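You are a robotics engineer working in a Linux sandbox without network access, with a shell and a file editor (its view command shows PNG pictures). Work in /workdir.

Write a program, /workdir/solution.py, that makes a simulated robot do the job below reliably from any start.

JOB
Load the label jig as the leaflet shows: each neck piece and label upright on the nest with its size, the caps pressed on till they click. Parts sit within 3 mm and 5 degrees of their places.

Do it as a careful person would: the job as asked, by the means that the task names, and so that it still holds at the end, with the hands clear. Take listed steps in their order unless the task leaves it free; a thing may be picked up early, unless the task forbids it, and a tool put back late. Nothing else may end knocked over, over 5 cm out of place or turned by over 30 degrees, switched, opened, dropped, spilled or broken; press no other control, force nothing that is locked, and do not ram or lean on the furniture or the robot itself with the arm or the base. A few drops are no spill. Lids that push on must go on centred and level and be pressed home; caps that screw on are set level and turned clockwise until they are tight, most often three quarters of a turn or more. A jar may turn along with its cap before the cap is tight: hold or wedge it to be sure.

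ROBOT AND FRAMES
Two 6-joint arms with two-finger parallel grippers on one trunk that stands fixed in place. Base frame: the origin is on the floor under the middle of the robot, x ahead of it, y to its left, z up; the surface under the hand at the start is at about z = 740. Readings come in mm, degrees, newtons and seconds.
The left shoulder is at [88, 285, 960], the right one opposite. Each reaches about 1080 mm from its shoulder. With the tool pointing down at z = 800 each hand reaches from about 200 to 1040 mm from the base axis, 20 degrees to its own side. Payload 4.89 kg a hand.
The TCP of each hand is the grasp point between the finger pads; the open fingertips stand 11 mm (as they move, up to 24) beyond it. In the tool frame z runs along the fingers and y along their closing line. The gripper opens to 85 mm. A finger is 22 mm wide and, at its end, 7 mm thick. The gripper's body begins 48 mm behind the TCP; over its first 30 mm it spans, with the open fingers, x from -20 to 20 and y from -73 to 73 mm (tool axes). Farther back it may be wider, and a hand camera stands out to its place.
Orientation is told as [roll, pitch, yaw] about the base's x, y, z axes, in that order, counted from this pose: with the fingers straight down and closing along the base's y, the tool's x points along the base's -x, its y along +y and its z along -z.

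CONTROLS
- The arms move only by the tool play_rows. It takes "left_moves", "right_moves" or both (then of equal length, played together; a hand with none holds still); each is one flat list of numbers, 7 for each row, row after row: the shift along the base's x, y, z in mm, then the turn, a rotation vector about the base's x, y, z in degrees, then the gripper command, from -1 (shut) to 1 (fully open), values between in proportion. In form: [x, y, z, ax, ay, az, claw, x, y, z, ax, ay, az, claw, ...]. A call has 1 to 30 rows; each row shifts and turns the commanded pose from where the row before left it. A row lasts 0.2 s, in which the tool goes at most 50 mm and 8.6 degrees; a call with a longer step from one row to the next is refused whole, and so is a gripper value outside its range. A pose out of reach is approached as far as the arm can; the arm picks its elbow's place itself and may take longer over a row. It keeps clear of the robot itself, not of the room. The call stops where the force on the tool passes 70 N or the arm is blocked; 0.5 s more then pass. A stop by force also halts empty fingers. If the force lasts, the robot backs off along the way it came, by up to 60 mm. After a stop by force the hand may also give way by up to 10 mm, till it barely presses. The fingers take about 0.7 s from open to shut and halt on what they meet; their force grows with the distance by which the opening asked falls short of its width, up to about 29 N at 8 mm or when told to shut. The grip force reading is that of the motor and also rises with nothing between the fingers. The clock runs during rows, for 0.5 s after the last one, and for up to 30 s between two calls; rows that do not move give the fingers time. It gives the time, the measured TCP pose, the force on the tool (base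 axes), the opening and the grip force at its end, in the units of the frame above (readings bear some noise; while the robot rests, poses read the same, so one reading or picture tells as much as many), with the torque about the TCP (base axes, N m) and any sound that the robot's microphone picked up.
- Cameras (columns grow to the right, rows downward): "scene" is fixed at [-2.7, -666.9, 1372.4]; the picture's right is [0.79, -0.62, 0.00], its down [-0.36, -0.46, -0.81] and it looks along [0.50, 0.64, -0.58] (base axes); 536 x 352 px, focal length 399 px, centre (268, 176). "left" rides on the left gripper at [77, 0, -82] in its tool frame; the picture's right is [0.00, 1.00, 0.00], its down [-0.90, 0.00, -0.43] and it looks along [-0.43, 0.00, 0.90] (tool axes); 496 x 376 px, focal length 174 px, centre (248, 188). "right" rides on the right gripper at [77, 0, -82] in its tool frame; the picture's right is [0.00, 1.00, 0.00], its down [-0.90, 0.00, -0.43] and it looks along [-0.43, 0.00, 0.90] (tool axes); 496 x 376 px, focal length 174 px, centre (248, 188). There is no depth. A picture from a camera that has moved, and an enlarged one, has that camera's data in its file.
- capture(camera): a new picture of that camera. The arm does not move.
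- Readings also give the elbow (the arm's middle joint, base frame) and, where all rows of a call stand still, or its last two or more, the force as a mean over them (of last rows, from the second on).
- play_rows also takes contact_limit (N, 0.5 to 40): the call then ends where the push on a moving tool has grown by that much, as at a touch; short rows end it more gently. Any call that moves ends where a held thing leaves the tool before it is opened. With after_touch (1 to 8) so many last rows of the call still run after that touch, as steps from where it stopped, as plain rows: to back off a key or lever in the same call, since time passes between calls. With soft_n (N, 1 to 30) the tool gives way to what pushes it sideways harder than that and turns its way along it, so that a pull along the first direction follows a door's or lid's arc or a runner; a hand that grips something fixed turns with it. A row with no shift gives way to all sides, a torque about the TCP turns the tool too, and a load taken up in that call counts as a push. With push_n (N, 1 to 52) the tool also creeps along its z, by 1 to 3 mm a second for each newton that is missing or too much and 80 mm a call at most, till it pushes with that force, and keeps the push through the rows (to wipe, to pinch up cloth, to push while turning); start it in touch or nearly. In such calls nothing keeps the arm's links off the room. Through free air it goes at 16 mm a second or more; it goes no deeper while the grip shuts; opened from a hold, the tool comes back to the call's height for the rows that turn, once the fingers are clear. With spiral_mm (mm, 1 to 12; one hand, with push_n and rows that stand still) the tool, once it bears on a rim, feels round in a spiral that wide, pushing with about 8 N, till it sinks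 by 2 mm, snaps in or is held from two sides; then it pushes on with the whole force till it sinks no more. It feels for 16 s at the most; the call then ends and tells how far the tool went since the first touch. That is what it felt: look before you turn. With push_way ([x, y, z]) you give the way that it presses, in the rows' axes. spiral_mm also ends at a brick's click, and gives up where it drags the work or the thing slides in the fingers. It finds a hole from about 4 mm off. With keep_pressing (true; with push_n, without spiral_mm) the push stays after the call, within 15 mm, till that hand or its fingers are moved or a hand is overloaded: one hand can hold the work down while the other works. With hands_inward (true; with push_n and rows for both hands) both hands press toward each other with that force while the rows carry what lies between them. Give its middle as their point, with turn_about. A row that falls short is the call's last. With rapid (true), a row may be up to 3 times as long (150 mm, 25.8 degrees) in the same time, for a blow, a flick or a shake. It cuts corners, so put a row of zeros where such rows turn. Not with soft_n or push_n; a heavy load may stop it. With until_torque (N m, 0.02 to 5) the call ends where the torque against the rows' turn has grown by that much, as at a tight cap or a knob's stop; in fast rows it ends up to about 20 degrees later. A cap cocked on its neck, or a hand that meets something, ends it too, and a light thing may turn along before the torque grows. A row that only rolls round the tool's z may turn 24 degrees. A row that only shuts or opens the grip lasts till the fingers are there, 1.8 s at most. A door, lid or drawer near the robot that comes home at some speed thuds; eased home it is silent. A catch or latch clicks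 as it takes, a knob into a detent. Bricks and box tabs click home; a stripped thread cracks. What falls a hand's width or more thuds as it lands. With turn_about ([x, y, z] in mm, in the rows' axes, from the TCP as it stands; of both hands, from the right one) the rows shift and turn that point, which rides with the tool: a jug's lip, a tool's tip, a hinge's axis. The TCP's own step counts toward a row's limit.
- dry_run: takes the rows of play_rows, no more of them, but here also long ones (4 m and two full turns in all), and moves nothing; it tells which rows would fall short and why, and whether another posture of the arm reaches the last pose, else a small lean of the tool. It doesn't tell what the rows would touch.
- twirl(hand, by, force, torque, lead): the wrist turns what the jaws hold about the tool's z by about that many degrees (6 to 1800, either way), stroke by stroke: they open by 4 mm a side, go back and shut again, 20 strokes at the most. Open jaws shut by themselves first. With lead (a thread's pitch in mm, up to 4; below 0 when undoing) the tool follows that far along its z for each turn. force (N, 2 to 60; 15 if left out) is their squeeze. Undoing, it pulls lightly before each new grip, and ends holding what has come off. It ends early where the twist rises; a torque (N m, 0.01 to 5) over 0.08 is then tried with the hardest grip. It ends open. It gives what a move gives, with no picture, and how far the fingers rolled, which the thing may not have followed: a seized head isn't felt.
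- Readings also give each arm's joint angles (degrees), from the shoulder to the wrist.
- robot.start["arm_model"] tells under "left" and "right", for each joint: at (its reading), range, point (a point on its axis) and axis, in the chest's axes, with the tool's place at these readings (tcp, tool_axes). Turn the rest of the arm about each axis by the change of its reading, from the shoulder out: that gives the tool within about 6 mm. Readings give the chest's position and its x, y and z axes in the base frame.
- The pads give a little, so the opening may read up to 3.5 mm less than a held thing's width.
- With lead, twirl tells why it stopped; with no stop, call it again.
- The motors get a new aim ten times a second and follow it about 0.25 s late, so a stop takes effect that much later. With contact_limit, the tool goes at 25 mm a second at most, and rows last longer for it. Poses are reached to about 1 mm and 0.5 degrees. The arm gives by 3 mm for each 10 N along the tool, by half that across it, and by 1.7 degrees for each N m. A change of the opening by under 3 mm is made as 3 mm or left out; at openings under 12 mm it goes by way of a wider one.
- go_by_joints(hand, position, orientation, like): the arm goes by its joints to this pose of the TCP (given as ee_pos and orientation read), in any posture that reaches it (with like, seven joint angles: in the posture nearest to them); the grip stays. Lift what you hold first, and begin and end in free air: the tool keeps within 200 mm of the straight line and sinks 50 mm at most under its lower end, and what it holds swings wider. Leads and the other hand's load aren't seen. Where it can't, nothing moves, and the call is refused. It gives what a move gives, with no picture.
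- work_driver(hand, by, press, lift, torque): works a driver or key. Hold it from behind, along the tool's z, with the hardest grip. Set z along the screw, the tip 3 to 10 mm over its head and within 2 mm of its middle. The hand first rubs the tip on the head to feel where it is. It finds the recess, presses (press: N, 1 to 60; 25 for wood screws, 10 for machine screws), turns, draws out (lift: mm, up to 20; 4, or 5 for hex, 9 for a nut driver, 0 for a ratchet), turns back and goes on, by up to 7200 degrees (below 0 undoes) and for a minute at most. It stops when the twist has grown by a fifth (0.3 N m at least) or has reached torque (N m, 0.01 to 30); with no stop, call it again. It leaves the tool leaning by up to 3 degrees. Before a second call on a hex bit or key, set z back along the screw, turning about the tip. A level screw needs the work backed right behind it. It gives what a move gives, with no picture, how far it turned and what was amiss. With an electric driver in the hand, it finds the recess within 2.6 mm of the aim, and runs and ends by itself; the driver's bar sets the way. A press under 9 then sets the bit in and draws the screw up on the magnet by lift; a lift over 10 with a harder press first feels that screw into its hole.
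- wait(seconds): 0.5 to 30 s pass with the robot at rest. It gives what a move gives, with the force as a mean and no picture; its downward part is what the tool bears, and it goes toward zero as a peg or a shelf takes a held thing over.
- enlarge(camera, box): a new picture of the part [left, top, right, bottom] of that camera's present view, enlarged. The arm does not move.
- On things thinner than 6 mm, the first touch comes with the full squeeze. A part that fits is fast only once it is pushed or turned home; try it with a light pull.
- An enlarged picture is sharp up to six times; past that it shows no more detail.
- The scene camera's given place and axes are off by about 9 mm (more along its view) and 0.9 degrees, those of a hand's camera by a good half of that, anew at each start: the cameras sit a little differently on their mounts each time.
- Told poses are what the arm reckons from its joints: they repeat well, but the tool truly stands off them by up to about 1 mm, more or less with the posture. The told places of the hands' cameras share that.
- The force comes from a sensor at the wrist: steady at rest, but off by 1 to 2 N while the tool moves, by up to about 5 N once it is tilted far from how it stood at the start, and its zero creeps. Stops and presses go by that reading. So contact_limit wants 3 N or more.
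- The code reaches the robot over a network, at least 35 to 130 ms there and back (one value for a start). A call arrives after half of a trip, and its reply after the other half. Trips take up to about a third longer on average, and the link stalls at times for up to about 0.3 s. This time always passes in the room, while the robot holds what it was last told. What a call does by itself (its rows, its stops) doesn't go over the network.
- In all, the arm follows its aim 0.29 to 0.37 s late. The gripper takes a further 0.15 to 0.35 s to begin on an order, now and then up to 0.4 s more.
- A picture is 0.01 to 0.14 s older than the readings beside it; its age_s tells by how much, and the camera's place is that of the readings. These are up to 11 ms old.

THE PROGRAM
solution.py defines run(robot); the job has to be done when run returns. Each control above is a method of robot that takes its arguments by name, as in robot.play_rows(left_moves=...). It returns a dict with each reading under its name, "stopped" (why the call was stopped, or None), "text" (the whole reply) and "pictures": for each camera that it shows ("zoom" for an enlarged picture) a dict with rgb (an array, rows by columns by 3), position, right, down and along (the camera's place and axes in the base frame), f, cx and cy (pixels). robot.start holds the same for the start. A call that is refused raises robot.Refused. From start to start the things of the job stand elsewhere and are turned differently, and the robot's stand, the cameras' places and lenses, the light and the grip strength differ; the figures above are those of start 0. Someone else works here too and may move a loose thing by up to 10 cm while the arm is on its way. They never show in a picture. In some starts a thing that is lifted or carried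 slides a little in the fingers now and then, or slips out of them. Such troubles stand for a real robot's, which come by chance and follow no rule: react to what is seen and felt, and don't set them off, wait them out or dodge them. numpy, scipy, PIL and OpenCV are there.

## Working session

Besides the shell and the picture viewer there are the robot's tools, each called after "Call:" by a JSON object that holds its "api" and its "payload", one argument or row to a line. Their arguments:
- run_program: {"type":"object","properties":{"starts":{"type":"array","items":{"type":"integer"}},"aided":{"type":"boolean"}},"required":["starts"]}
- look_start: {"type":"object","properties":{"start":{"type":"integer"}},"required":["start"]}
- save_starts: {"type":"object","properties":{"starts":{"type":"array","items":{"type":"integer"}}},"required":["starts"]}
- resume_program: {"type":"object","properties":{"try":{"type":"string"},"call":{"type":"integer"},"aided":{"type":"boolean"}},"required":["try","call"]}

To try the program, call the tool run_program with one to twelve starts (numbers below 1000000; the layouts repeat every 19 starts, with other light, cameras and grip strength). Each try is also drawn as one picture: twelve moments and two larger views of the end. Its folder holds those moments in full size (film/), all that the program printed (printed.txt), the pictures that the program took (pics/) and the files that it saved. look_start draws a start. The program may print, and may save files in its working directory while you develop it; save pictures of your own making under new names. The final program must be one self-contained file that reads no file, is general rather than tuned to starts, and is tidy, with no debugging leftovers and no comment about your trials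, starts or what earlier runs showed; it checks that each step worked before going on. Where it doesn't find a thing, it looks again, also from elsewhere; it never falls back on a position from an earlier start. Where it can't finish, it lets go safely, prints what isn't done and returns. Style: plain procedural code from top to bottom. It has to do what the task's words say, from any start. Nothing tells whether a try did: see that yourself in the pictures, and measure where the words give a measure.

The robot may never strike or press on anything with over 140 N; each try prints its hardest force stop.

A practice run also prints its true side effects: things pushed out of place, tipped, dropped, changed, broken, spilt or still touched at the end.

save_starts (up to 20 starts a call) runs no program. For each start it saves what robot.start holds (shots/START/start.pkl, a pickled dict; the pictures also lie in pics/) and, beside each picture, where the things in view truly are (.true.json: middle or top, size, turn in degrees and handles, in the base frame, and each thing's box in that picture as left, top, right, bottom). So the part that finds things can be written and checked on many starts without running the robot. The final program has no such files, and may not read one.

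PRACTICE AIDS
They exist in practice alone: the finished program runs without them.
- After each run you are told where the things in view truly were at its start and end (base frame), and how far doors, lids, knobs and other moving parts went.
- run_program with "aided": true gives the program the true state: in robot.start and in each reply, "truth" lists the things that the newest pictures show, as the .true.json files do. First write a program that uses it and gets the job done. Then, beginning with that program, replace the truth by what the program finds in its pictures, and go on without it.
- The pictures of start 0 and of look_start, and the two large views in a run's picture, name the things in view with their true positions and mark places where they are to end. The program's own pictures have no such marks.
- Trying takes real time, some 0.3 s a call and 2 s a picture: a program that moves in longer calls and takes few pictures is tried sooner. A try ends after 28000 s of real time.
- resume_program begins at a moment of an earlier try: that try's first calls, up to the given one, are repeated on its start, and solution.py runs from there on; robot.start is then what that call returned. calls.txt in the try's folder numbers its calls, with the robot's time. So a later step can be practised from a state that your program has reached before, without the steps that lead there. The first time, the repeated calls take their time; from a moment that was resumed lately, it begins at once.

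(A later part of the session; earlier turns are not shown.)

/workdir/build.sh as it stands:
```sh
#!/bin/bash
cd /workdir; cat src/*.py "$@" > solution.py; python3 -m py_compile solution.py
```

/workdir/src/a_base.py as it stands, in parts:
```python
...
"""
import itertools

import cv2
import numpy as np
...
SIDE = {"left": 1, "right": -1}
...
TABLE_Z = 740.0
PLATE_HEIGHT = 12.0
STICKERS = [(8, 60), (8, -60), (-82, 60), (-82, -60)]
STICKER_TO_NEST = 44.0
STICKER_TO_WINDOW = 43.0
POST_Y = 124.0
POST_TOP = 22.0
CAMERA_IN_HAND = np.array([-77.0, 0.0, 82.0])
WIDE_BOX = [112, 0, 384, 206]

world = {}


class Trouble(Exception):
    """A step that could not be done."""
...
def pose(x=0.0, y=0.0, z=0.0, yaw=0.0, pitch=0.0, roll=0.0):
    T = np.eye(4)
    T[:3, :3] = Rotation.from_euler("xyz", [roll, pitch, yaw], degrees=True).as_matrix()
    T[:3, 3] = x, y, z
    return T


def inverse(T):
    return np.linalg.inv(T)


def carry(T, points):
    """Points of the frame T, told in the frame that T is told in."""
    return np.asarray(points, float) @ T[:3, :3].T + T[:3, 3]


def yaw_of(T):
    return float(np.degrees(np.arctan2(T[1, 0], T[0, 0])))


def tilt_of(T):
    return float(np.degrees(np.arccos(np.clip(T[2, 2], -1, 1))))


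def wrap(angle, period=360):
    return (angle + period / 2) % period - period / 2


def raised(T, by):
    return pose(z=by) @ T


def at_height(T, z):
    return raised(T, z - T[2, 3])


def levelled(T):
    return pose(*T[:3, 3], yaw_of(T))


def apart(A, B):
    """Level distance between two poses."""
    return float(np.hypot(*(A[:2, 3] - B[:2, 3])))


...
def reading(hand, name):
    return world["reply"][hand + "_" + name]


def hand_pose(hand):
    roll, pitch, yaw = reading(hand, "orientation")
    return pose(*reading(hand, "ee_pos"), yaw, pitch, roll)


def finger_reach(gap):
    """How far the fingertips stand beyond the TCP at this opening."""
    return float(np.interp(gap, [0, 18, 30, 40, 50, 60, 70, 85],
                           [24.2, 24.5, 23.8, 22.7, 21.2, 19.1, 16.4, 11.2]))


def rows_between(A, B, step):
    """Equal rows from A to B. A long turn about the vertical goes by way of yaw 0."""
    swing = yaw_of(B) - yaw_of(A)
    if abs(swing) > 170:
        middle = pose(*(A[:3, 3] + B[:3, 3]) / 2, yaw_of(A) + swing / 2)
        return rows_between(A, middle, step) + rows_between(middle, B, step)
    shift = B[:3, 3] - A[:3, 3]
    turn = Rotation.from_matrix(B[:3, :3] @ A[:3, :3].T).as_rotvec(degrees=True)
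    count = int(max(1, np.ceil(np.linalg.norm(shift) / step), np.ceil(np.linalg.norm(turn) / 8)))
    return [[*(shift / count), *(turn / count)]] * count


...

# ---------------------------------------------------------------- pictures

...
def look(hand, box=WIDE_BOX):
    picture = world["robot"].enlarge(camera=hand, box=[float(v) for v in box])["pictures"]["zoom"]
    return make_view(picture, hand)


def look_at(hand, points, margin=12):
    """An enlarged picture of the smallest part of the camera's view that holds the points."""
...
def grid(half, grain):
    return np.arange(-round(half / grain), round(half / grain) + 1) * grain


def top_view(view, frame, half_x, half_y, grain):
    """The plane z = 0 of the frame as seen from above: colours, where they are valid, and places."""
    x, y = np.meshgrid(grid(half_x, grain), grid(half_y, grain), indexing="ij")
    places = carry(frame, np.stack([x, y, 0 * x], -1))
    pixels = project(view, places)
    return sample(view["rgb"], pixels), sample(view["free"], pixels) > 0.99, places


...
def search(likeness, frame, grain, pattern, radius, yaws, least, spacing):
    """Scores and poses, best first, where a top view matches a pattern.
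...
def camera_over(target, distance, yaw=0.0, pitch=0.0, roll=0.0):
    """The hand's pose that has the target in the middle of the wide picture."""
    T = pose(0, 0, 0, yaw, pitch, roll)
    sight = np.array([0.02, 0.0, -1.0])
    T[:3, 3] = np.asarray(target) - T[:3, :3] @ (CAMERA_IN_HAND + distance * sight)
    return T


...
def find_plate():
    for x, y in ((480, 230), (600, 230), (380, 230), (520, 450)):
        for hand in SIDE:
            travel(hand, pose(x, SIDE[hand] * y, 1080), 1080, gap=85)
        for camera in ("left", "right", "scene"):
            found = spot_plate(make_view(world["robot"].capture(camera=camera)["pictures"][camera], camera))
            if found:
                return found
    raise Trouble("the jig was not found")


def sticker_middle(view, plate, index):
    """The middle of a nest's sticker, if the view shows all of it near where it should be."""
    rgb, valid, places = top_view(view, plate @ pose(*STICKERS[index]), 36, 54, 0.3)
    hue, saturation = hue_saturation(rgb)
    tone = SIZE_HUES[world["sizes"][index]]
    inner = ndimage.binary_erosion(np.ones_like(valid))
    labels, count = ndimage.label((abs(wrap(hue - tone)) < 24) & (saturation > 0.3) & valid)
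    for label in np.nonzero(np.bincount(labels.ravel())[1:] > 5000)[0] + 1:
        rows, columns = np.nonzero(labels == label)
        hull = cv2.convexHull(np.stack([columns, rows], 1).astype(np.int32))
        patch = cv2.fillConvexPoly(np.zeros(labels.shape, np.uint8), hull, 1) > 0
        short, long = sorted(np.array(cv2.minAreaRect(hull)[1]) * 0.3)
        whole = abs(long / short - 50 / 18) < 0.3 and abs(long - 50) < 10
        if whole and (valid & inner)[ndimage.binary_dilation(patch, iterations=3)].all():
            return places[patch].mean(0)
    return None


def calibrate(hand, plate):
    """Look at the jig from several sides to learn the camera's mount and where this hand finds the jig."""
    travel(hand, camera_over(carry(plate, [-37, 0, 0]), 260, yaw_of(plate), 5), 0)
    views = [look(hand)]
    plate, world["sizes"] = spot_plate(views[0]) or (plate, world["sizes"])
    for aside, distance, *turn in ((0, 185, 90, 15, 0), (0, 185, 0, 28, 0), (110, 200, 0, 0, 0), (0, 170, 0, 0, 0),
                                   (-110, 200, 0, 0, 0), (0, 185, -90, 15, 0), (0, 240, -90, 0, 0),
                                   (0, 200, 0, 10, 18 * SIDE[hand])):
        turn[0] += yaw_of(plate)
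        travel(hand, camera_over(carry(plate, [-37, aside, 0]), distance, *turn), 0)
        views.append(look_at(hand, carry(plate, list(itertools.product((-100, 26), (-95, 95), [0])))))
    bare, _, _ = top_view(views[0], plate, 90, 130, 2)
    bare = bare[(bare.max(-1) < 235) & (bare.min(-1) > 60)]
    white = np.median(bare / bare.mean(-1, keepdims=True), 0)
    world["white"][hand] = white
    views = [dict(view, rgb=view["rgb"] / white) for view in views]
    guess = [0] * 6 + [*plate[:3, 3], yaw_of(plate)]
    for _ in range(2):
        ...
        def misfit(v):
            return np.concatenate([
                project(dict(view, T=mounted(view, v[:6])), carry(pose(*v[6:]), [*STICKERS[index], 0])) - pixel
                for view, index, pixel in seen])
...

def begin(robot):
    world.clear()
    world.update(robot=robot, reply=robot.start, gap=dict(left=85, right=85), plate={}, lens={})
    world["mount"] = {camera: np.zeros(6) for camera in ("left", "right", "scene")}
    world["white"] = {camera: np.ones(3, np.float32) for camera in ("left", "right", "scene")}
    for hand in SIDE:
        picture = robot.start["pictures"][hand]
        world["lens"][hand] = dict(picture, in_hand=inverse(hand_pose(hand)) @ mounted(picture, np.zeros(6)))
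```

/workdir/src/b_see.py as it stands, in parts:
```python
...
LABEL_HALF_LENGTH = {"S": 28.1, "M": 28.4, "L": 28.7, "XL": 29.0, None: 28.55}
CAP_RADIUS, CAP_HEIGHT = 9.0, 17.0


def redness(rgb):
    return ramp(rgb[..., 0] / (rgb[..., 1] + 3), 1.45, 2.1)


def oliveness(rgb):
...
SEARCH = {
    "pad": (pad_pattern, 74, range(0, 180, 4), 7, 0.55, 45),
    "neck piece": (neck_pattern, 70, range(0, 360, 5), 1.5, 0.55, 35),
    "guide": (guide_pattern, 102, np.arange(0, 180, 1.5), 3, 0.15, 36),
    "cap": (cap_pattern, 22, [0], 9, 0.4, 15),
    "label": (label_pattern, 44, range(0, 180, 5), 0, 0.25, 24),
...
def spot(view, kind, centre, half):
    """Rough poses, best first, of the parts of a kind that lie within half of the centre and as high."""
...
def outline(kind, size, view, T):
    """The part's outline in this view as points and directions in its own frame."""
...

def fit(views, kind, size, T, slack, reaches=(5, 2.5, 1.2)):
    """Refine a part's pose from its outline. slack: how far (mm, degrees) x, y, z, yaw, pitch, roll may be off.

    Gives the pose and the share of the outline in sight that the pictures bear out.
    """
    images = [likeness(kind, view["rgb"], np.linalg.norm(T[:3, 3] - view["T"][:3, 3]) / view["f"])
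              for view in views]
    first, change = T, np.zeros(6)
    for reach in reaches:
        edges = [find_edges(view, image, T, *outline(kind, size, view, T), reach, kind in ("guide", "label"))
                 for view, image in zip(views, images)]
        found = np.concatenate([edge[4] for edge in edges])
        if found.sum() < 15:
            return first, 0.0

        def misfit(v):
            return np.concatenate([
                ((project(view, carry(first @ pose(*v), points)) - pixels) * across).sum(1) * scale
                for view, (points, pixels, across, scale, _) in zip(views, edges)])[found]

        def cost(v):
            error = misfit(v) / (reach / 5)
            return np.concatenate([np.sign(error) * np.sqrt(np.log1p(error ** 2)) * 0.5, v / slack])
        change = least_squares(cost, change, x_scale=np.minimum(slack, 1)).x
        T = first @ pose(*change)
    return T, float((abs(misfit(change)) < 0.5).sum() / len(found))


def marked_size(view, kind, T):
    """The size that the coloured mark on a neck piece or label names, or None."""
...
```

View /workdir/m1.png

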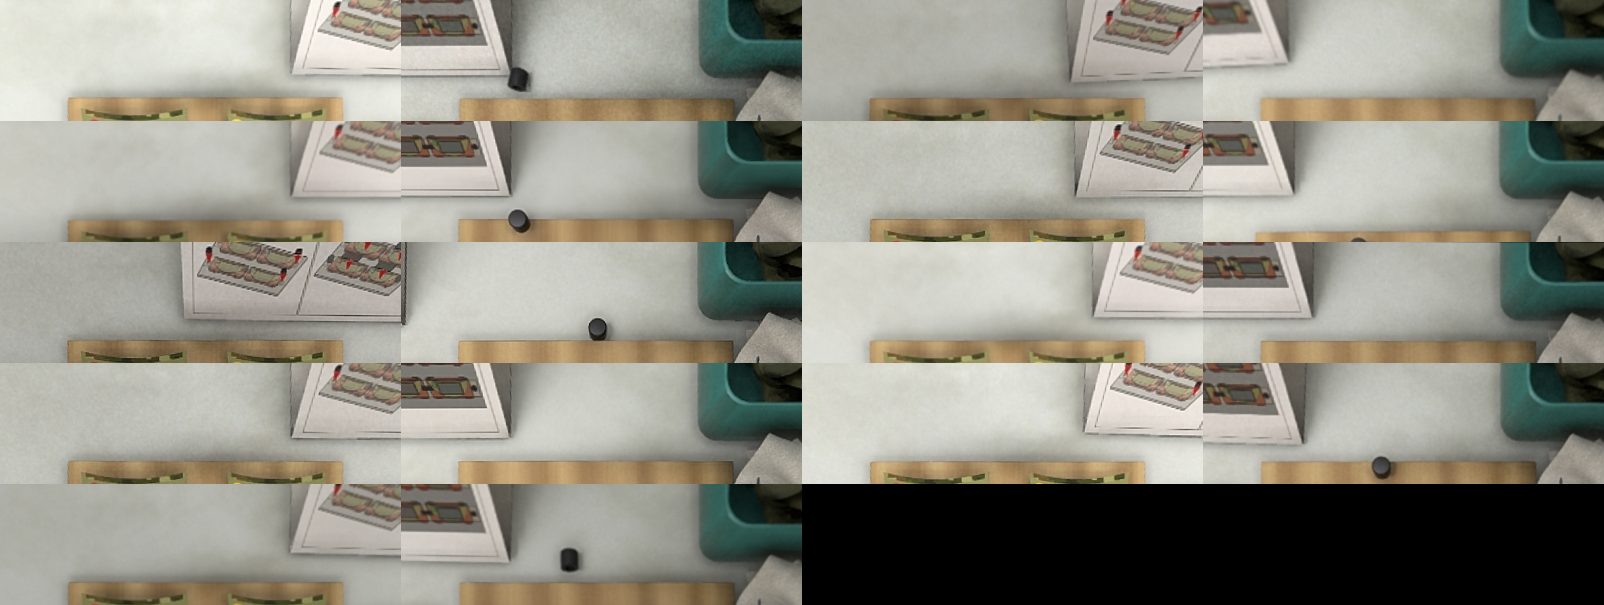

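```bash
cd /workdir && python3 - <<'E'
s=open('src/a_base.py').read()
a=s.index('def rows_between'); b=s.index('# ---------------------------------------------------------------- pictures')
new='''def rows_between(A, B, step, turn_step=8):
    """Equal rows from A to B. A long turn about the vertical goes by way of yaw 0."""
    swing = yaw_of(B) - yaw_of(A)
    if abs(swing) > 170:
        middle = pose(*(A[:3, 3] + B[:3, 3]) / 2, yaw_of(A) + swing / 2, (pitch_of(A) + pitch_of(B)) / 2)
        return rows_between(A, middle, step, turn_step) + rows_between(middle, B, step, turn_step)
    shift = B[:3, 3] - A[:3, 3]
    turn = Rotation.from_matrix(B[:3, :3] @ A[:3, :3].T).as_rotvec(degrees=True)
    count = int(max(1, np.ceil(np.linalg.norm(shift) / step), np.ceil(np.linalg.norm(turn) / turn_step)))
    return [[*(shift / count), *(turn / count)]] * count


def rows_through(hand, waypoints, step, turn_step=8):
    starts = [hand_pose(hand), *waypoints]
    return [row for A, B in zip(starts, waypoints) for row in rows_between(A, B, step, turn_step)]


def with_claw(hand, rows):
    claw = np.clip(world["gap"][hand] / 42.5 - 1, -1, 1)
    return {hand + "_moves": [float(v) for row in rows for v in (*row, claw)]}


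def play(hand, rows, **options):
    """Play rows of six numbers at the hand's present opening. Tells why they stopped, if they did."""
    for first in range(0, len(rows), 30):
        reply = world["reply"] = world["robot"].play_rows(**with_claw(hand, rows[first:first + 30]), **options)
        world["clicks"] += bool(re.search(r"heard[^\\n]*(snap|click)", reply["text"]))
        if reply["stopped"]:
            return reply["stopped"]
    return None


def move(hand, *waypoints, step=45, **options):
    """Go in straight lines through the waypoints. Tells why it stopped, if it did."""
    return play(hand, rows_through(hand, waypoints, step) + [STILL], **options)


def set_gap(hand, gap):
    world["gap"][hand] = gap
    play(hand, [STILL] * 2)


def rise(hand, by):
    return move(hand, raised(hand_pose(hand), by), step=20)


def lower(hand, goal, beyond=0.0, step=2.5):
    """Go down gently to the goal and beyond it till something is touched. Tells how high over the goal it ended."""
    waypoints = [raised(goal, 5)] if hand_pose(hand)[2, 3] > goal[2, 3] + 7 else []
    move(hand, *waypoints, raised(goal, -beyond), step=step, contact_limit=4)
    return hand_pose(hand)[2, 3] - goal[2, 3]


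def hand_hull(gap):
    """Balls (x, y, z, radius) that stand for the hand at this opening."""
    tip = -finger_reach(gap)
    fingers = [(x, side * (gap / 2 + out), z, 0) for side in (-1, 1) for x in np.linspace(-11, 11, 5)
               for z in np.arange(tip, 20, 6) for out in (0, 7 if z < tip + 9 else 16)]
    body = [(0, y, z, 20) for y in np.linspace(-1, 1, 5) * (gap / 2 + 11) for z in (45, 70)]
    wrist = [(0, 0, z, 50) for z in range(135, 300, 40)]
    return np.array(fingers + body + wrist + [(*CAMERA_IN_HAND, 28), (-45, 0, 100, 28)])


def obstacle(T, x, y, z, doubt=0.0):
    """A box that spans these ranges of the frame T; doubt is how much smaller the thing may be."""
    ranges = np.array([x, y, z], float)
    return inverse(T @ pose(*ranges.mean(1))), np.ptp(ranges, axis=1) / 2, doubt


def clearances(G, hull, obstacles):
    """How far the hand at G stays from each obstacle."""
    result = []
    for into_box, half, _ in obstacles:
        outside = abs(carry(into_box @ G, hull[:, :3])) - half
        distance = np.linalg.norm(np.maximum(outside, 0), axis=1) + np.minimum(outside.max(1), 0)
        result.append((distance - hull[:, 3]).min())
    return np.array(result)


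def fits(G, hull, obstacles):
    return all(clearances(G, hull, obstacles) > [-doubt for _, _, doubt in obstacles])


def short_rows(hand, rows):
    """The numbers of the rows that the arm could not follow."""
    text = world["robot"].dry_run(**with_claw(hand, rows))["text"]
    return [int(n) for n in re.findall(r"\\d+", text.split("(")[0])] if "short" in text else []


def route(hand, *goals):
    """Waypoints that lead up to a safe height, across, and down through the goals; None if there is no way."""
    here, hull = hand_pose(hand), hand_hull(world["gap"][hand])
    for height in (SAFE_Z, SAFE_Z + 70):
        up, over = (at_height(T, max(T[2, 3], height)) for T in (here, goals[0]))
        moved, turned = up.copy(), over.copy()
        moved[:3, 3], turned[:3, 3] = over[:3, 3], up[:3, 3]
        for across in ([over], [moved, over], [turned, over]):
            waypoints = [up] * bool(up[2, 3] > here[2, 3] + 1) + across + list(goals)[bool(np.allclose(over, goals[0])):]
            rows = rows_through(hand, waypoints, 200, 40)
            short = short_rows(hand, rows) if len(rows) <= 30 else [0]
            if len(rows) in short:
                return None
            if not short and all(fits(G, hull, world["furniture"]) for G in poses_along(here, rows)):
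                return waypoints
    return None


def poses_along(T, rows):
    for row in rows:
        T = T.copy()
        T[:3, :3] = Rotation.from_rotvec(row[3:], degrees=True).as_matrix() @ T[:3, :3]
        T[:3, 3] += row[:3]
        yield T


def travel(hand, goal, gap=None):
    """Go to the goal by a safe way, and to the opening meanwhile."""
    waypoints = route(hand, goal)
    if not waypoints:
        raise Trouble(f"the {hand} hand does not reach {np.round(goal[:3, 3])}")
    if gap is not None:
        world["gap"][hand] = gap
    stopped = move(hand, *waypoints)
    if stopped or np.linalg.norm(hand_pose(hand)[:3, 3] - goal[:3, 3]) > 6:
        raise Trouble(f"the {hand} hand stopped on its way ({stopped or 'it fell short'})")


def park(hand):
    travel(hand, pose(430, world["room"][1, 3] + SIDE[hand] * 400, 1020))


'''
s=s[:a]+new+s[b:]
s=s.replace('import itertools\n','import itertools\nimport re\n')
s=s.replace('WIDE_BOX = [112, 0, 384, 206]\n','WIDE_BOX = [112, 0, 384, 206]\nSAFE_Z = 845.0\nSTILL = [0.0] * 6\n')
s=s.replace('''def tilt_of(T):''','''def pitch_of(T):
    return float(np.degrees(np.arcsin(np.clip(-T[2, 0], -1, 1))))


def tilt_of(T):''')
s=s.replace('travel(hand, pose(x, SIDE[hand] * y, 1080), 1080, gap=85)','travel(hand, pose(x, SIDE[hand] * y, 1080), gap=85)')
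s=s.replace('yaw_of(plate), 5), 0)','yaw_of(plate), 5))').replace('distance, *turn), 0)','distance, *turn))')
s=s.replace('plate={}, lens={})','plate={}, lens={},\n                 furniture=[], parts=[], held=None, clicks=0)')
s=s.replace('''def sticker_middle(view, plate, index):
    """The middle of a nest's sticker, if the view shows all of it near where it should be."""
    rgb, valid, places = top_view(view, plate @ pose(*STICKERS[index]), 36, 54, 0.3)''','''def sticker_middle(view, plate, index, within=28):
    """The middle of a nest's sticker, if the view shows all of it so near to where it should be."""
    grain = 0.3 if within < 50 else 0.6
    rgb, valid, places = top_view(view, plate @ pose(*STICKERS[index]), 9 + within, 25 + within, grain)''')
s=s.replace('[1:] > 5000)[0] + 1','[1:] > 450 / grain ** 2)[0] + 1').replace('cv2.minAreaRect(hull)[1]) * 0.3)','cv2.minAreaRect(hull)[1]) * grain)')
s=s.replace('''def begin(robot):''','''def follow_jig(hand):
    """Make sure that the jig still stands where it did, and find it anew if not. Tells whether the hand moved."""
    for distance in (None, 260, 380):
        plate = world["plate"][hand]
        known = carry(plate, [(*at, 0) for at in STICKERS])
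        if distance:
            travel(hand, camera_over(known.mean(0), distance))
        view = look(hand) if distance else look_at(hand, known, 45)
        middles = [sticker_middle(view, plate, index, 140 if distance else 28) for index in range(4)]
        pairs = np.array([(a, b) for a, b in zip(known, middles) if b is not None])
        if len(pairs) and np.median(np.linalg.norm(pairs[:, 0] - pairs[:, 1], axis=1)) < 2:
            return bool(distance)
        if distance and len(pairs) > 1:
            moved = least_squares(lambda v: (carry(pose(v[0], v[1], 0, v[2]), pairs[:, 0]) - pairs[:, 1]).ravel(), [0] * 3)
            if abs(moved.fun).max() < 1.5:
                shift = pose(*moved.x[:2], 0, moved.x[2])
                world["plate"] = {name: shift @ T for name, T in world["plate"].items()}
                for part in world["parts"]:
                    if part["place"] is not None:
                        part["T"] = shift @ part["T"]
                return True
    raise Trouble("the jig is no longer to be seen")


def learn_room():
    """Find the jig, mark out what stands round it, and calibrate both hands."""
    room, world["sizes"] = find_plate()
    leaflet = obstacle(room @ pose(150, 0, -PLATE_HEIGHT, pitch=30), (0, 100), (-330, 330), (0, 290), 12)
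    bins = [obstacle(room, (-5, 150), (-700, -420), (-12, 65), 12), obstacle(room, (155, 450), (-700, -395), (-12, 130), 12)]
    world.update(room=room, furniture=[leaflet, *bins])
    for hand, other in (("right", "left"), ("left", "right")):
        park(other)
        calibrate(hand, room)


def begin(robot):''')
open('src/a_base.py','w').write(s)

s=open('src/b_see.py').read()
s=s.replace('''def fit(views, kind, size, T, slack, reaches=(5, 2.5, 1.2)):''','''def fit(views, kind, size, T, slack, reaches=(6, 3, 1.2)):''')
s=s.replace('''    return T, float((abs(misfit(change)) < 0.5).sum() / len(found))''','''    whole = sum(len(outline(kind, size, view, T)[0]) for view in views)
    return T, float((abs(misfit(change)) < 0.5).sum() / max(len(found), 0.6 * whole))''')
s=s.rstrip()+'''


def middle_of(part):
    return carry(part["T"], [0, 0, CAP_HEIGHT / 2 if part["kind"] == "cap" else 0])


def look_at_part(hand, kind, T, around=12):
    x, y, z = np.max(BULK[kind], 0)
    return look_at(hand, carry(T, list(itertools.product((-x - around, x + around), (-y - around, y + around), (0, z)))))


def bore_showing(views, T):
    """How much darker the bore is than its rim in the view that faces the cap's open end best; 0.2 if none does."""
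    facing = [-carry(inverse(T), view["T"][:3, 3])[2] / np.linalg.norm(view["T"][:3, 3] - T[:3, 3]) for view in views]
    contrasts = []
    for view in (view for view, cosine in zip(views, facing) if cosine > max(0.2, 0.7 * max(facing))):
        value = top_view(view, T, 7, 7, 0.25)[0].max(-1)
        radius = np.hypot(*np.meshgrid(grid(7, 0.25), grid(7, 0.25)))
        contrasts.append(1 - np.percentile(value[radius < 3.3], 30) / np.percentile(value[abs(radius - 6) < 1], 30))
    return max(contrasts, default=0.2)


def fit_cap(views, middle):
    """The pose of a cap, whether it stands, lies or is upside down, and how well the views bear it out."""
    guesses = [(pose(*middle), (10, 10, 10, 0.01, 1, 1))]
    guesses += [(pose(*middle, yaw, 90), (10, 10, 10, 0.01, 5, 30)) for yaw in range(0, 180, 30)]
    T, support = max((fit(views, "cap", None, T @ pose(z=-CAP_HEIGHT / 2), slack) for T, slack in guesses),
                     key=lambda result: result[1])
    return max(T, T @ pose(z=CAP_HEIGHT, pitch=180), key=lambda T: bore_showing(views, T)), support


def recognise(view, kind, centre, half):
    """The part of this kind that the view shows within half of the centre, or None."""
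    for T in spot(view, kind, centre, half)[:2]:
        size = None
        if kind == "cap":
            T, support = fit_cap([view], raised(T, CAP_HEIGHT / 2)[:3, 3])
        else:
            T, support = fit([view], kind, None, T, LOOSE_SLACK)
        if kind == "label" and not marked_size(view, kind, T):
            T = T @ pose(yaw=180)
        if kind in ("label", "neck piece"):
            size = marked_size(view, kind, T)
            T, support = fit([view], kind, size, T, LOOSE_SLACK) if size else (T, 0)
        if support > 0.6 and -10 < T[2, 3] - TABLE_Z < 50:
            return dict(kind=kind, size=size, T=T, place=None, tries=0, blocked=[])
    return None
'''
s=s.replace('''CAP_RADIUS, CAP_HEIGHT = 9.0, 17.0
''','''CAP_RADIUS, CAP_HEIGHT = 9.0, 17.0

# The boxes that each kind of part fills: half length, half width, height.
BULK = {"pad": [(54, 28, 8)], "neck piece": [(50, 27, 2)], "guide": [(135, 22, 3), (15, 7, 21)],
        "cap": [(8.5, 8.5, 17)], "label": [(29, 14, 1)]}
LOOSE_SLACK = (10, 10, 8, 10, 6, 8)
''')
open('src/b_see.py','w').write(s+'\n\n')
E
cat > src/c_work.py <<'E'
# ---------------------------------------------------------------- finding the loose parts

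# For each kind, in the leaflet's order: the hand; the height that it mostly lies at, over the jig's top;
# over the part's underside the height of the fingertips, the least height of a finger's corner, and at its
# place the height of what is under the fingers; the grip's y; the openings to come down with, to squeeze
# to, that are read in the hold, and to let go with; how far off it may be in the fingers (see fit).
KINDS = {
    "pad": dict(hand="left", level=-4, tips=2.5, corner=1.5, floor=0, y=0,
                wide=67, shut=48, held=54.5, loose=64, slack=(8, 0.5, 2, 1, 4, 1)),
    "neck piece": dict(hand="left", level=3, tips=-3, corner=-5.5, floor=0, y=-2.8,
                       wide=62, shut=44, held=48.4, loose=56, slack=(8, 1.5, 1.5, 5, 3, 2)),
    "guide": dict(hand="right", level=3, tips=7, corner=4.5, floor=3, y=0,
                  wide=32, shut=0, held=13.9, loose=28, slack=(8, 0.4, 2, 0.6, 3, 0.6)),
    "cap": dict(hand="right", level=-4, tips=8.5, corner=4, floor=0, y=0,
                wide=29, shut=0, held=17.2, loose=26, slack=(5, 0.4, 2, 0.01, 3, 1)),
    "label": dict(hand="right", level=3, tips=-4.3, corner=-5.8, floor=3, y=0,
                  wide=40, shut=25, held=28.1, loose=34, slack=(8, 0.6, 1.5, 1.5, 3, 2)),
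}
SURVEY = [(-130, 300), (30, 300), (-130, 0), (30, 0), (-130, 520), (30, 520), (-130, -250), (30, -250)]
HOVER = 40.0


def places(kind):
    """The places for a kind of part: the size that each takes, if it matters, and its pose in the jig."""
    nests = list(zip(world["sizes"], STICKERS))
    if kind == "pad":
        return [(None, pose(x + STICKER_TO_NEST, y, 0, -90)) for _, (x, y) in nests]
    if kind == "neck piece":
        return [(size, pose(x + STICKER_TO_NEST, y, 8, -90)) for size, (x, y) in nests]
    if kind == "guide":
        return [(None, pose(x + STICKER_TO_WINDOW, 0, 9.5, -90)) for _, (x, y) in nests if y > 0]
    if kind == "cap":
        return [(None, pose(x + STICKER_TO_WINDOW, np.sign(y) * POST_Y, 12.5)) for _, (x, y) in nests]
    return [(size, pose(x + STICKER_TO_WINDOW, y, 9.5, -90)) for size, (x, y) in nests]


def place_pose(kind, index):
    return world["plate"][KINDS[kind]["hand"]] @ places(kind)[index][1]


def parts_of(kind, placed=None):
    return [part for part in world["parts"]
            if part["kind"] == kind and placed in (None, part["place"] is not None)]


def forget(gone):
    world["parts"] = [part for part in world["parts"] if not any(part is other for other in gone)]


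def stand_over(hand, point, distance):
    """Bring the camera over the point, higher or leaning if need be. Tells whether it got there."""
    for more, pitch in ((0, 0), (0, 12), (60, 0), (60, 20), (120, 0)):
        goal = camera_over(point, distance + more, 0, pitch)
        if route(hand, goal):
            travel(hand, goal, gap=85)
            return True
    return False


def survey(wanted):
    """Look for the loose parts that this kind's hand has yet to load, farther afield till a wanted one is found."""
    hand = KINDS[wanted]["hand"]
    kinds = [kind for kind in KINDS if KINDS[kind]["hand"] == hand]
    forget([part for kind in kinds for part in parts_of(kind, placed=False)])

    def is_new(kind, T):
        known = parts_of(kind)
        return len(known) < len(places(kind)) and all(apart(T, part["T"]) > SEARCH[kind][5] for part in known)
    for number, (x, y) in enumerate(SURVEY):
        centre = carry(world["plate"][hand], [x, SIDE[hand] * y, 0])
        if stand_over(hand, centre, 340):
            view = look(hand)
            for kind in (kind for kind in kinds if len(parts_of(kind)) < len(places(kind))):
                for T in spot(view, kind, centre + [0, 0, KINDS[kind]["level"]], 200)[:8]:
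                    part = is_new(kind, T) and recognise(look_at_part(hand, kind, T), kind, T[:3, 3], 12)
                    if part and is_new(kind, part["T"]):
                        world["parts"].append(part)
        if number > 0 and parts_of(wanted, placed=False):
            return
    raise Trouble(f"no loose {wanted} was found")


def lose(part):
    forget([part])
    raise Trouble(f"a {part['kind']} is not where it was")


def examine_cap(part):
    """Look at a cap from three sides to tell which way up it is."""
    middle, views = middle_of(part), []
    for aside in ((0, -95, 0), (0, 95, 0), (-70, 0, 0)):
        if stand_over("right", middle + aside, 185):
            views.append(look_at_part("right", "cap", pose(*middle - [0, 0, CAP_HEIGHT / 2]), 22))
    found = spot(views[-1], "cap", middle - [0, 0, CAP_HEIGHT / 2], 16) if len(views) > 1 else []
    if not found:
        lose(part)
    T, support = fit_cap(views, raised(found[0], CAP_HEIGHT / 2)[:3, 3])
    if support < 0.6:
        lose(part)
    part["T"] = T


def settle_height(part):
    """Set a level part's height to that of the table, the trays or the rests, if it is seen near one."""
    hand = KINDS[part["kind"]]["hand"]
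    levels = world["plate"][hand][2, 3] + np.array([-PLATE_HEIGHT, -4, 0 if part["kind"] == "pad" else 3])
    misses = levels - seat_of(part)[2, 3]
    if abs(misses).min() < 2.5 and tilt_of(seat_of(part)) < 4:
        part["T"] = raised(part["T"], misses[abs(misses).argmin()])


def look_again(hand, part):
    """Update a part's pose from where the hand is."""
    kind = part["kind"]
    view = look_at_part(hand, kind, part["T"])
    slack = LOOSE_SLACK if kind != "cap" else (6, 6, 1, 0.01, 1, 1) if tilt_of(part["T"]) % 150 < 30 else (1, 6, 6, 0.01, 3, 8)
    T, support = fit([view], kind, part["size"], part["T"], slack)
    if support < 0.6:
        found = kind != "cap" and recognise(look_at_part(hand, kind, part["T"], 45), kind, part["T"][:3, 3], 30)
        if not found or found["size"] != part["size"]:
            lose(part)
        T = found["T"]
    part["T"] = T


# ---------------------------------------------------------------- taking and putting

def seat_of(part):
    """The frame that grips are told in: the part's own, but level under a cap, with x along a lying one."""
    T = part["T"]
    if part["kind"] != "cap":
        return T if tilt_of(T) > 4 else levelled(T)
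    yaw = np.degrees(np.arctan2(T[1, 2], T[0, 2])) if is_lying(part) else 0
    return pose(*middle_of(part) - [0, 0, CAP_HEIGHT / 2], yaw)


def is_lying(cap):
    return abs(cap["T"][2, 2]) < 0.7


def grip_at(kind, turn, pitch, along=0.0, **other):
    """The hand's pose in a part's seat."""
    grip = dict(KINDS[kind], **other)
    lean = np.sin(np.radians(pitch))
    tips = max(grip["tips"], grip["corner"] + 11 * abs(lean))
    return pose(0, grip["y"], tips, turn) @ pose(along - 4 * lean, pitch=pitch) @ pose(z=finger_reach(grip["held"]))


def grips_for(part):
    """Costs and poses of the ways to grip a part."""
    kind = part["kind"]
    if kind != "cap":
        return [(pitch, grip_at(kind, turn, pitch)) for turn in (0, 180) for pitch in (0, 10, 20, 30, 45, 57)]
    ways = [(turn, {}) for turn in range(-150, 151, 15)]
    if is_lying(part):
        ways = [(turn, {} if turn % 180 else dict(tips=3.5, corner=2)) for turn in (-90, 90, 0, 180)]
    return [(pitch + 2 * abs(along), grip_at(kind, turn, pitch, along, **other))
            for turn, other in ways for pitch in (0, 10, 20, 30, 45) for along in (0, -5, 5)]


def surroundings(part, T):
    """What the hand has to keep clear of while it has this part at T."""
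    plate = world["plate"][KINDS[part["kind"]]["hand"]]
    found = list(world["furniture"])
    found += [obstacle(plate @ post, (-5, 5), (-5, 5), (-12, POST_TOP - 12.5)) for _, post in places("cap")]
    if T[2, 3] < plate[2, 3] - 2:
        found.append(obstacle(plate, (-95, 95), (-140, 140), (-PLATE_HEIGHT, 0)))
    if T[2, 3] < plate[2, 3] - 9:
        found += [obstacle(world["room"], (-200, 130), sorted((side * 158, side * 432)), (-30, -4), 12) for side in (-1, 1)]
    for other in world["parts"]:
        if other is not part and other["T"][2, 3] + np.max(BULK[other["kind"]], 0)[2] > T[2, 3] - 5 * (T[2, 3] < 758):
            found += [obstacle(other["T"], (-x, x), (-y, y), (0, z), 3 * (other["place"] is not None))
                      for x, y, z in BULK[other["kind"]]]
    return found


def choose(hand, options, gap, obstacles):
    """The number of the cheapest (cost, pose) option that keeps clear and that the arm can come down to."""
    hull, ranked = hand_hull(gap), []
    for number, (cost, G) in enumerate(options):
        if abs(yaw_of(G)) < 160 and fits(G, hull, obstacles):
            crowding = np.maximum(7 - clearances(G, hull, obstacles), 0).sum()
            turning = abs(yaw_of(G)) / 20 + abs(yaw_of(G) - yaw_of(hand_pose(hand))) / 60
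            ranked.append((cost + 3 * crowding + turning, number))
    for _, number in sorted(ranked):
        if route(hand, raised(options[number][1], HOVER), options[number][1]):
            return number
    raise Trouble(f"the {hand} hand finds no way to {np.round(options[0][1][:3, 3])}")


def holds(kind):
    grip = KINDS[kind]
    return max(grip["shut"] + 1.5, grip["held"] - 3.5) < reading(grip["hand"], "finger_gap") < grip["held"] + 3.5


def check_hold(part):
    if not holds(part["kind"]):
        forget([part])
        raise Trouble(f"the {part['kind']} is not in the fingers")


def take(part, grips):
    """Come over a part, look once more, grip it and lift it."""
    kind = part["kind"]
    grip, hand = KINDS[kind], KINDS[kind]["hand"]
    seat = seat_of(part)
    options = [(cost + sum(40 * (np.abs(seat @ G - bad)[:3, :3].max() < 0.4) for bad in part["blocked"]), seat @ G)
               for cost, G in grips]
    in_seat = grips[choose(hand, options, grip["wide"], surroundings(part, seat))][1]
    travel(hand, raised(seat @ in_seat, HOVER), gap=grip["wide"])
    look_again(hand, part)
    settle_height(part)
    goal = seat_of(part) @ in_seat
    if apart(seat, seat_of(part)) > 10 or abs(wrap(yaw_of(seat) - yaw_of(seat_of(part)))) > 10:
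        raise Trouble(f"the {kind} has been moved")
    if lower(hand, goal, step=4) > 2:
        part["blocked"].append(goal)
        raise Trouble(f"the fingers met something beside the {kind}")
    set_gap(hand, grip["shut"])
    if kind == "cap" and tilt_of(part["T"]) < 30:
        part["T"] = pose(*part["T"][:3, 3], yaw_of(goal))
    part.update(in_hand=inverse(hand_pose(hand)) @ part["T"], home=part["T"])
    world["held"] = part
    check_hold(part)
    rise(hand, HOVER)
    check_hold(part)


def release(part):
    """Open the fingers and rise."""
    grip = KINDS[part["kind"]]
    part["T"] = hand_pose(grip["hand"]) @ part["in_hand"]
    set_gap(grip["hand"], grip["loose"])
    world["held"] = None
    rise(grip["hand"], HOVER)


def measure_in_hand(part):
    """See how the part sits in the fingers."""
    kind = part["kind"]
    hand = KINDS[kind]["hand"]
    check_hold(part)
    expected = hand_pose(hand) @ part["in_hand"]
    view = look_at_part(hand, kind, expected)
    T, support = fit([view], kind, part["size"], expected, KINDS[kind]["slack"])
    if support < 0.75:
        slack = np.multiply(KINDS[kind]["slack"], (2, 2, 3, 2, 5, 2))
        starts = [expected @ pose(x, pitch=pitch) for x in (-8, 0, 8) for pitch in (-12, 0, 12)]
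        other = max((fit([view], kind, part["size"], start, slack) for start in starts), key=lambda result: result[1])
        T, support = other if other[1] > support + 0.1 else (T, support)
    if support < 0.45:
        raise Trouble(f"the {kind} is not seen clearly in the fingers")
    part["in_hand"] = inverse(hand_pose(hand)) @ T


def touching_pose(part, T):
    """The hand's pose that has the part at T, raised to where the fingers rest on what is under them."""
    grip = KINDS[part["kind"]]
    G = T @ inverse(part["in_hand"])
    lowest = carry(G, hand_hull(grip["held"])[:, :3])[:, 2].min()
    return raised(G, max(0, T[2, 3] + grip["floor"] - lowest))


def put(part, index):
    """Carry the held part over its place, see how it is held, and lower it till it touches down."""
    kind = part["kind"]
    grip, hand = KINDS[kind], KINDS[kind]["hand"]
    turns = {"pad": (0, 180), "guide": (0, 180), "cap": range(0, 360, 30)}.get(kind, (0,))
    options = [(0, touching_pose(part, place_pose(kind, index) @ pose(yaw=turn))) for turn in turns]
    turn = pose(yaw=turns[choose(hand, options, grip["loose"], surroundings(part, place_pose(kind, index)))])
    travel(hand, raised(touching_pose(part, place_pose(kind, index) @ turn), 30))
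    if follow_jig(hand):
        travel(hand, raised(touching_pose(part, place_pose(kind, index) @ turn), 30))
    for x, y in ((0, 0), (0, 0), (0.9, 0), (-0.9, 0), (0, 0.9), (0, -0.9)):
        if (x, y) == (0, 0):
            measure_in_hand(part)
        goal = touching_pose(part, pose(x, y) @ place_pose(kind, index) @ turn)
        height = lower(hand, goal, beyond=3)
        check_hold(part)
        if height < {"pad": 1.8, "cap": 4.5}.get(kind, 3):
            release(part)
            return
        move(hand, raised(goal, 16), step=10)
    raise Trouble(f"the {kind} does not go down into its place")


def let_go(hand):
    """Put what the hand holds back where it came from, or else down where it is, and rise clear."""
    part = world["held"]
    if part is not None and holds(part["kind"]):
        goal = part["home"] @ inverse(part["in_hand"])
        try:
            travel(hand, raised(goal, HOVER))
            lower(hand, goal, beyond=0.5)
        except Trouble:
            lower(hand, at_height(hand_pose(hand), TABLE_Z + 15), step=4)
        if holds(part["kind"]):
            return release(part)
    if part is not None:
        forget([part])
        set_gap(hand, max(KINDS[part["kind"]]["loose"], reading(hand, "finger_gap") + 6))
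    world["held"] = None
    rise(hand, max(10, SAFE_Z - hand_pose(hand)[2, 3]))


# ---------------------------------------------------------------- the caps

TURN_FROM, TURN_TO = 57, -33


def turning_grip(turn, pitch):
    return grip_at("cap", turn, pitch, tips=0, corner=1.3)


def set_down(cap, grips):
    """Set the held cap down, by one of these grips, where the guides lay and where it can be turned over."""
    seats = [world["room"] @ pose(x, y, -4, yaw)
             for x in (-40, -80, 0) for y in (-345, -375) for yaw in range(-90, 91, 30)]
    obstacles = surroundings(cap, seats[0])
    free = [seat for seat in seats if all(apart(seat, other["T"]) > 55 for other in world["parts"] if other is not cap)
            and clearances(seat @ turning_grip(0, TURN_FROM), hand_hull(30), obstacles).min() > 8]
    while free:
        number = choose("right", [(0, seat @ grip) for seat in free for grip in grips], 28, obstacles)
        seat = free.pop(number // len(grips))
        if route("right", raised(seat @ turning_grip(0, TURN_FROM), HOVER), seat @ turning_grip(0, TURN_FROM)):
            goal = seat @ grips[number % len(grips)]
            travel("right", raised(goal, HOVER))
            check_hold(cap)
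            lower("right", goal, beyond=12)
            release(cap)
            cap["on_bench"] = True
            return
    raise Trouble("there is no room to turn the cap over")


def right_cap(cap):
    """Bring a cap that lies or is upside down a step nearer to standing: into the open, then a quarter turn a time."""
    turns = (0,) if is_lying(cap) else range(-120, 121, 30)
    if cap.pop("on_bench", False):
        take(cap, [(0, turning_grip(turn, TURN_FROM)) for turn in turns])
        set_down(cap, [turning_grip(0, TURN_TO)])
    else:
        take(cap, grips_for(cap))
        in_seat = inverse(seat_of(cap)) @ cap["T"] @ inverse(cap["in_hand"])
        set_down(cap, [pose(yaw=turn) @ in_seat for turn in turns])


def press_cap(cap, index, clicks):
    """Press the cap home with the shut fingertips, harder and harder till it clicks."""
    top = raised(place_pose("cap", index), CAP_HEIGHT + finger_reach(0))
    for force in (15, 28, 40, 51):
        if world["clicks"] > clicks:
            break
        if force == 15:
            travel("right", raised(top, 15), gap=0)
            set_gap("right", 0)
            if abs(lower("right", top, beyond=2) - 1.5) > 3.5:
                break
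        play("right", [STILL] * 6, push_n=force)
    if hand_pose("right")[2, 3] < top[2, 3] + 20:
        move("right", raised(top, HOVER), step=20)
    if world["clicks"] == clicks:
        raise Trouble("the cap did not click")


# ---------------------------------------------------------------- the job

def off_place(part, index):
    """How far a part is from a place: level distance, height and turn."""
    kind = part["kind"]
    error = inverse(place_pose(kind, index)) @ part["T"]
    turn = 0 if kind == "cap" else wrap(yaw_of(error), 180 if kind in ("pad", "guide") else 360)
    return np.hypot(*error[:2, 3]), abs(error[2, 3]), max(abs(turn), tilt_of(error))


def confirm(part, index):
    """Look whether the part sits at its place, and note that it does."""
    kind = part["kind"]
    hand, place = KINDS[kind]["hand"], place_pose(kind, index)
    part["place"] = None
    slack = (3, 3, 1, 0.01, 1, 1) if kind == "cap" else (6, 6, 1, 6, 1.5, 1.5)
    part["T"], support = fit([look_at_part(hand, kind, place)], kind, part["size"], place, slack)
    if support < 0.5:
        lose(part)
    if any(np.greater(off_place(part, index), (2.2, 2.5, 3.5))):
        raise Trouble(f"the {kind} does not sit true")
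    part["place"] = index


def load_one(kind):
    """Bring one loose part to its place, or a cap a step nearer to standing."""
    if not parts_of(kind, placed=False):
        survey(kind)
    plate = world["plate"][KINDS[kind]["hand"]]
    part = min(parts_of(kind, placed=False),
               key=lambda part: (part["tries"], not part.get("on_bench"), apart(part["T"], plate)))
    part["tries"] += 1
    filled = [other["place"] for other in parts_of(kind, placed=True)]
    empty = [index for index, (size, _) in enumerate(places(kind)) if index not in filled and size == part["size"]]
    if not empty:
        lose(part)
    index = min(empty, key=lambda index: apart(place_pose(kind, index), part["T"]) > 40)
    if kind == "cap":
        examine_cap(part)
        if tilt_of(part["T"]) > 45:
            right_cap(part)
            part["tries"] -= 1
            return
    take(part, grips_for(part))
    clicks = world["clicks"]
    put(part, index)
    if kind == "cap":
        press_cap(part, index, clicks)
    confirm(part, index)


def load_all(kind):
    """Load all parts of a kind, trying again after each trouble."""
    hand, troubles = KINDS[kind]["hand"], []
    for _ in range(30):
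        try:
            if len(parts_of(kind, placed=True)) == len(places(kind)):
                stand_over(hand, carry(world["plate"][hand], [0, 0, 0]), 230)
                for part in parts_of(kind, placed=True):
                    confirm(part, part["place"])
                return
            load_one(kind)
        except Trouble as trouble:
            print(f"Trying again: {trouble}.")
            let_go(hand)
            troubles.append(trouble)
            if len(troubles) > 9:
                break
    raise Trouble(f"not every {kind} could be loaded")


def run(robot):
    begin(robot)
    try:
        learn_room()
        for kind in KINDS:
            if kind == "guide":
                park("left")
            load_all(kind)
        print("The jig is loaded.")
    except (Trouble, robot.Refused) as trouble:
        print(f"Stopped: {trouble}.")
    park("right")
E
cat > dev/log.py <<'E'


# ---- dev logging
import pickle, time, os
_count=[0]
def _f(T): return ' '.join('%.1f'%v for v in [*T[:3,3],yaw_of(T),pitch_of(T),np.degrees(np.arcsin(T[2,1]))])
def _rel(T,hand):
    P=world['plate'].get(hand); return _f(inverse(P)@T) if P is not None else _f(T)
_logf=open('log.txt','w')
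def LOG(*a): print('%6.1f'%world['reply']['t'],*a,file=_logf,flush=True)
_make_view=make_view
def make_view(picture,camera):
    v=_make_view(picture,camera); _count[0]+=1; v['n']=_count[0]; v['camera']=camera
    d=dict(v); d['white']=world['white'][camera]; d['rgb']=np.asarray(picture['rgb']); d['free']=v['free'].astype(np.uint8); d['plate']=world['plate'].get(camera)
    os.makedirs('v',exist_ok=True); pickle.dump(d,open('v/%03d.pkl'%_count[0],'wb')); return v
_fit=fit; _fits=open('fits.pkl','wb')
def fit(views,kind,size,T,slack,*a):
    r=_fit(views,kind,size,T,slack,*a); import sys
    who=sys._getframe(1).f_code.co_name
    pickle.dump(dict(who=who,views=[v['n'] for v in views],kind=kind,size=size,T0=T,slack=slack,T=r[0],support=r[1]),_fits); _fits.flush()
    if who!='<genexpr>': LOG('   fit',who,[v['n'] for v in views],kind,size,'|',_rel(r[0],views[0]['camera']),'| d',_f(inverse(T)@r[0]),'| s %.2f'%r[1])
    return r
_fit_cap=fit_cap
def fit_cap(views,middle):
    T,s=_fit_cap(views,middle); LOG('   cap',[v['n'] for v in views],_rel(T,'right'),'tilt %.0f s %.2f'%(tilt_of(T),s),'bore %.2f %.2f'%(bore_showing(views,T),bore_showing(views,T@pose(z=CAP_HEIGHT,pitch=180)))); return T,s
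_lower=lower
def lower(hand,goal,*a,**k):
    h=_lower(hand,goal,*a,**k); LOG('   lower',_rel(goal,hand),'-> %.1f'%h,'err',_f(inverse(goal)@hand_pose(hand)),reading(hand,'wrist_force'),reading(hand,'wrist_torque'),(world['reply']['stopped'] or '')[:30]); return h
_set_gap=set_gap
def set_gap(hand,gap):
    _set_gap(hand,gap); LOG('   gap',gap,reading(hand,'finger_gap'),reading(hand,'gripper_force'))
_play=play
def play(hand,rows,**o):
    r=_play(hand,rows,**o); t=world['reply']['text']
    if 'heard' in t or 'push_n' in o or (r and 'contact_limit' not in o): LOG('   play',o,r,[l for l in t.split('\n') if 'heard' in l],reading(hand,'ee_pos'),reading(hand,'wrist_force'))
    return r
_sticker=sticker_middle
def sticker_middle(view,plate,index,*a):
    m=_sticker(view,plate,index,*a)
    if a and m is not None: LOG('   sticker',view['n'],index,np.round(m-carry(plate,[*STICKERS[index],0]),1)[:2])
    return m
def _wrap(name):
    g=globals()[name]
    def h(*a,**k):
        LOG(name,*[(x['kind'],x['size']) if isinstance(x,dict) else x for x in a if isinstance(x,(dict,str,int))],'call',len(_calls))
        try: return g(*a,**k)
        except Trouble as e: LOG('TROUBLE',name,e); raise
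    globals()[name]=h
for _n in ('survey','take','put','examine_cap','set_down','press_cap','confirm','let_go'): _wrap(_n)
_calls=[]
class _Spy:
    def __init__(s,r): s.r=r; s.start=r.start; s.Refused=r.Refused
    def __getattr__(s,n):
        def f(**k):
            _calls.append(n); return getattr(s.r,n)(**k)
        return f
_run=run
def run(robot):
    _run(_Spy(robot)); LOG('end',{h:(np.round(world['mount'][h],1),_f(world['plate'][h])) for h in world['plate']})
E
./build.sh dev/log.py
```

```text
(no output)
```

Call:
{"api": "run_program", "payload": {
  "starts": [4,5]
}}

```text
start 4: the program ran to its end; ended at 956 s after 1055 calls; force stops 0; side effects: none; picture: runs/016_start4/film.png
truly, at the start (base frame, mm): label jig plate middle [495.0, -100.0, 757.0], turned -90.0 degrees; silicone pad middle [418.0, 264.0, 752.0], turned -90.0 degrees; small neck piece middle [585.0, 127.0, 756.0], turned -90.0 degrees; small neck label middle [435.0, -297.0, 755.0], turned -90.0 degrees; silicone pad middle [418.0, 126.0, 752.0], turned -90.0 degrees; medium neck piece middle [502.0, 127.0, 756.0], turned -90.0 degrees; medium neck label middle [575.0, -297.0, 755.0], turned -90.0 degrees; silicone pad middle [332.0, 264.0, 752.0], turned -90.0 degrees; large neck piece middle [585.0, 263.0, 756.0], turned -90.0 degrees; large neck label middle [365.0, -297.0, 755.0], turned -90.0 degrees; silicone pad middle [332.0, 126.0, 752.0], turned -90.0 degrees; extra large neck piece middle [502.0, 263.0, 756.0], turned -90.0 degrees; extra large neck label middle [505.0, -297.0, 755.0], turned -90.0 degrees; window guide middle [460.0, -425.0, 765.0], turned 0.0 degrees; window guide middle [460.0, -500.0, 765.0], turned 0.0 degrees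; clamp cap middle [623.0, -343.0, 756.0], turned -10.0 degrees
truly, at the end (base frame, mm): label jig plate middle [495.0, -100.0, 757.0], turned -90.0 degrees; silicone pad middle [457.0, -41.0, 756.0], turned -90.0 degrees; small neck piece middle [547.0, -41.0, 761.0], turned -90.0 degrees; small neck label middle [435.0, -297.0, 755.0], turned -90.0 degrees; silicone pad middle [547.0, -41.0, 756.0], turned -90.0 degrees; medium neck piece middle [547.0, -160.0, 761.0], turned -90.0 degrees; medium neck label middle [575.0, -297.0, 755.0], turned -90.0 degrees; silicone pad middle [457.0, -160.0, 756.0], turned -90.0 degrees; large neck piece middle [458.0, -41.0, 761.0], turned -90.0 degrees; large neck label middle [365.0, -297.0, 755.0], turned -90.0 degrees; silicone pad middle [547.0, -160.0, 756.0], turned -90.0 degrees; extra large neck piece middle [458.0, -161.0, 761.0], turned -89.0 degrees; extra large neck label middle [505.0, -297.0, 755.0], turned -90.0 degrees; window guide middle [460.0, -425.0, 765.0], turned 0.0 degrees; window guide middle [460.0, -500.0, 765.0], turned 0.0 degrees; clamp cap middle [623.0, -343.0, 756.0], turned -10.0 degrees
Trying again: no loose guide was found.
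Trying again: no loose guide was found.
Trying again: no loose guide was found.
Trying again: no loose guide was found.
Trying again: no loose guide was found.
Trying again: no loose guide was found.
Trying again: no loose guide was found.
Trying again: no loose guide was found.
Trying again: no loose guide was found.
Trying again: no loose guide was found.
Stopped: not every guide could be loaded.

start 5: the program ran to its end; ended at 1007 s after 1177 calls; force stops 0; side effects: none; picture: runs/016_start5/film.png
truly, at the start (base frame, mm): label jig plate middle [495.0, -50.0, 757.0], turned -90.0 degrees; silicone pad middle [413.0, 313.0, 752.0], turned -89.0 degrees; small neck piece middle [582.0, 180.0, 756.0], turned -89.0 degrees; small neck label middle [435.0, -247.0, 755.0], turned -90.0 degrees; silicone pad middle [415.0, 175.0, 752.0], turned -89.0 degrees; medium neck piece middle [499.0, 178.0, 756.0], turned -89.0 degrees; medium neck label middle [575.0, -247.0, 755.0], turned -90.0 degrees; silicone pad middle [327.0, 311.0, 752.0], turned -89.0 degrees; large neck piece middle [579.0, 316.0, 756.0], turned -89.0 degrees; large neck label middle [365.0, -247.0, 755.0], turned -90.0 degrees; silicone pad middle [329.0, 174.0, 752.0], turned -89.0 degrees; extra large neck piece middle [497.0, 314.0, 756.0], turned -89.0 degrees; extra large neck label middle [505.0, -247.0, 755.0], turned -90.0 degrees; window guide middle [460.0, -375.0, 765.0], turned 0.0 degrees; window guide middle [460.0, -450.0, 765.0], turned 0.0 degrees; clamp cap middle [647.0, -332.0, 748.0], turned 40.0 degrees
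truly, at the end (base frame, mm): label jig plate middle [495.0, -50.0, 757.0], turned -90.0 degrees; silicone pad middle [457.0, 10.0, 756.0], turned -90.0 degrees; small neck piece middle [547.0, 10.0, 761.0], turned -91.0 degrees; small neck label middle [435.0, -247.0, 755.0], turned -90.0 degrees; silicone pad middle [548.0, 11.0, 756.0], turned -90.0 degrees; medium neck piece middle [548.0, -110.0, 761.0], turned -90.0 degrees; medium neck label middle [575.0, -247.0, 755.0], turned -90.0 degrees; silicone pad middle [457.0, -110.0, 756.0], turned -90.0 degrees; large neck piece middle [458.0, 11.0, 761.0], turned -91.0 degrees; large neck label middle [365.0, -247.0, 755.0], turned -90.0 degrees; silicone pad middle [547.0, -109.0, 756.0], turned -90.0 degrees; extra large neck piece middle [457.0, -109.0, 761.0], turned -92.0 degrees; extra large neck label middle [505.0, -247.0, 755.0], turned -90.0 degrees; window guide middle [460.0, -375.0, 765.0], turned 0.0 degrees; window guide middle [546.0, -50.0, 772.0], turned 90.0 degrees; clamp cap middle [647.0, -332.0, 748.0], turned 40.0 degrees
Trying again: no loose neck piece was found.
Trying again: no loose neck piece was found.
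Trying again: no loose guide was found.
Trying again: no loose guide was found.
Trying again: no loose guide was found.
Trying again: no loose guide was found.
Trying again: no loose guide was found.
Trying again: no loose guide was found.
Trying again: no loose guide was found.
Trying again: no loose guide was found.
Trying again: no loose guide was found.
Trying again: no loose guide was found.
Stopped: not every guide could be loaded.
```

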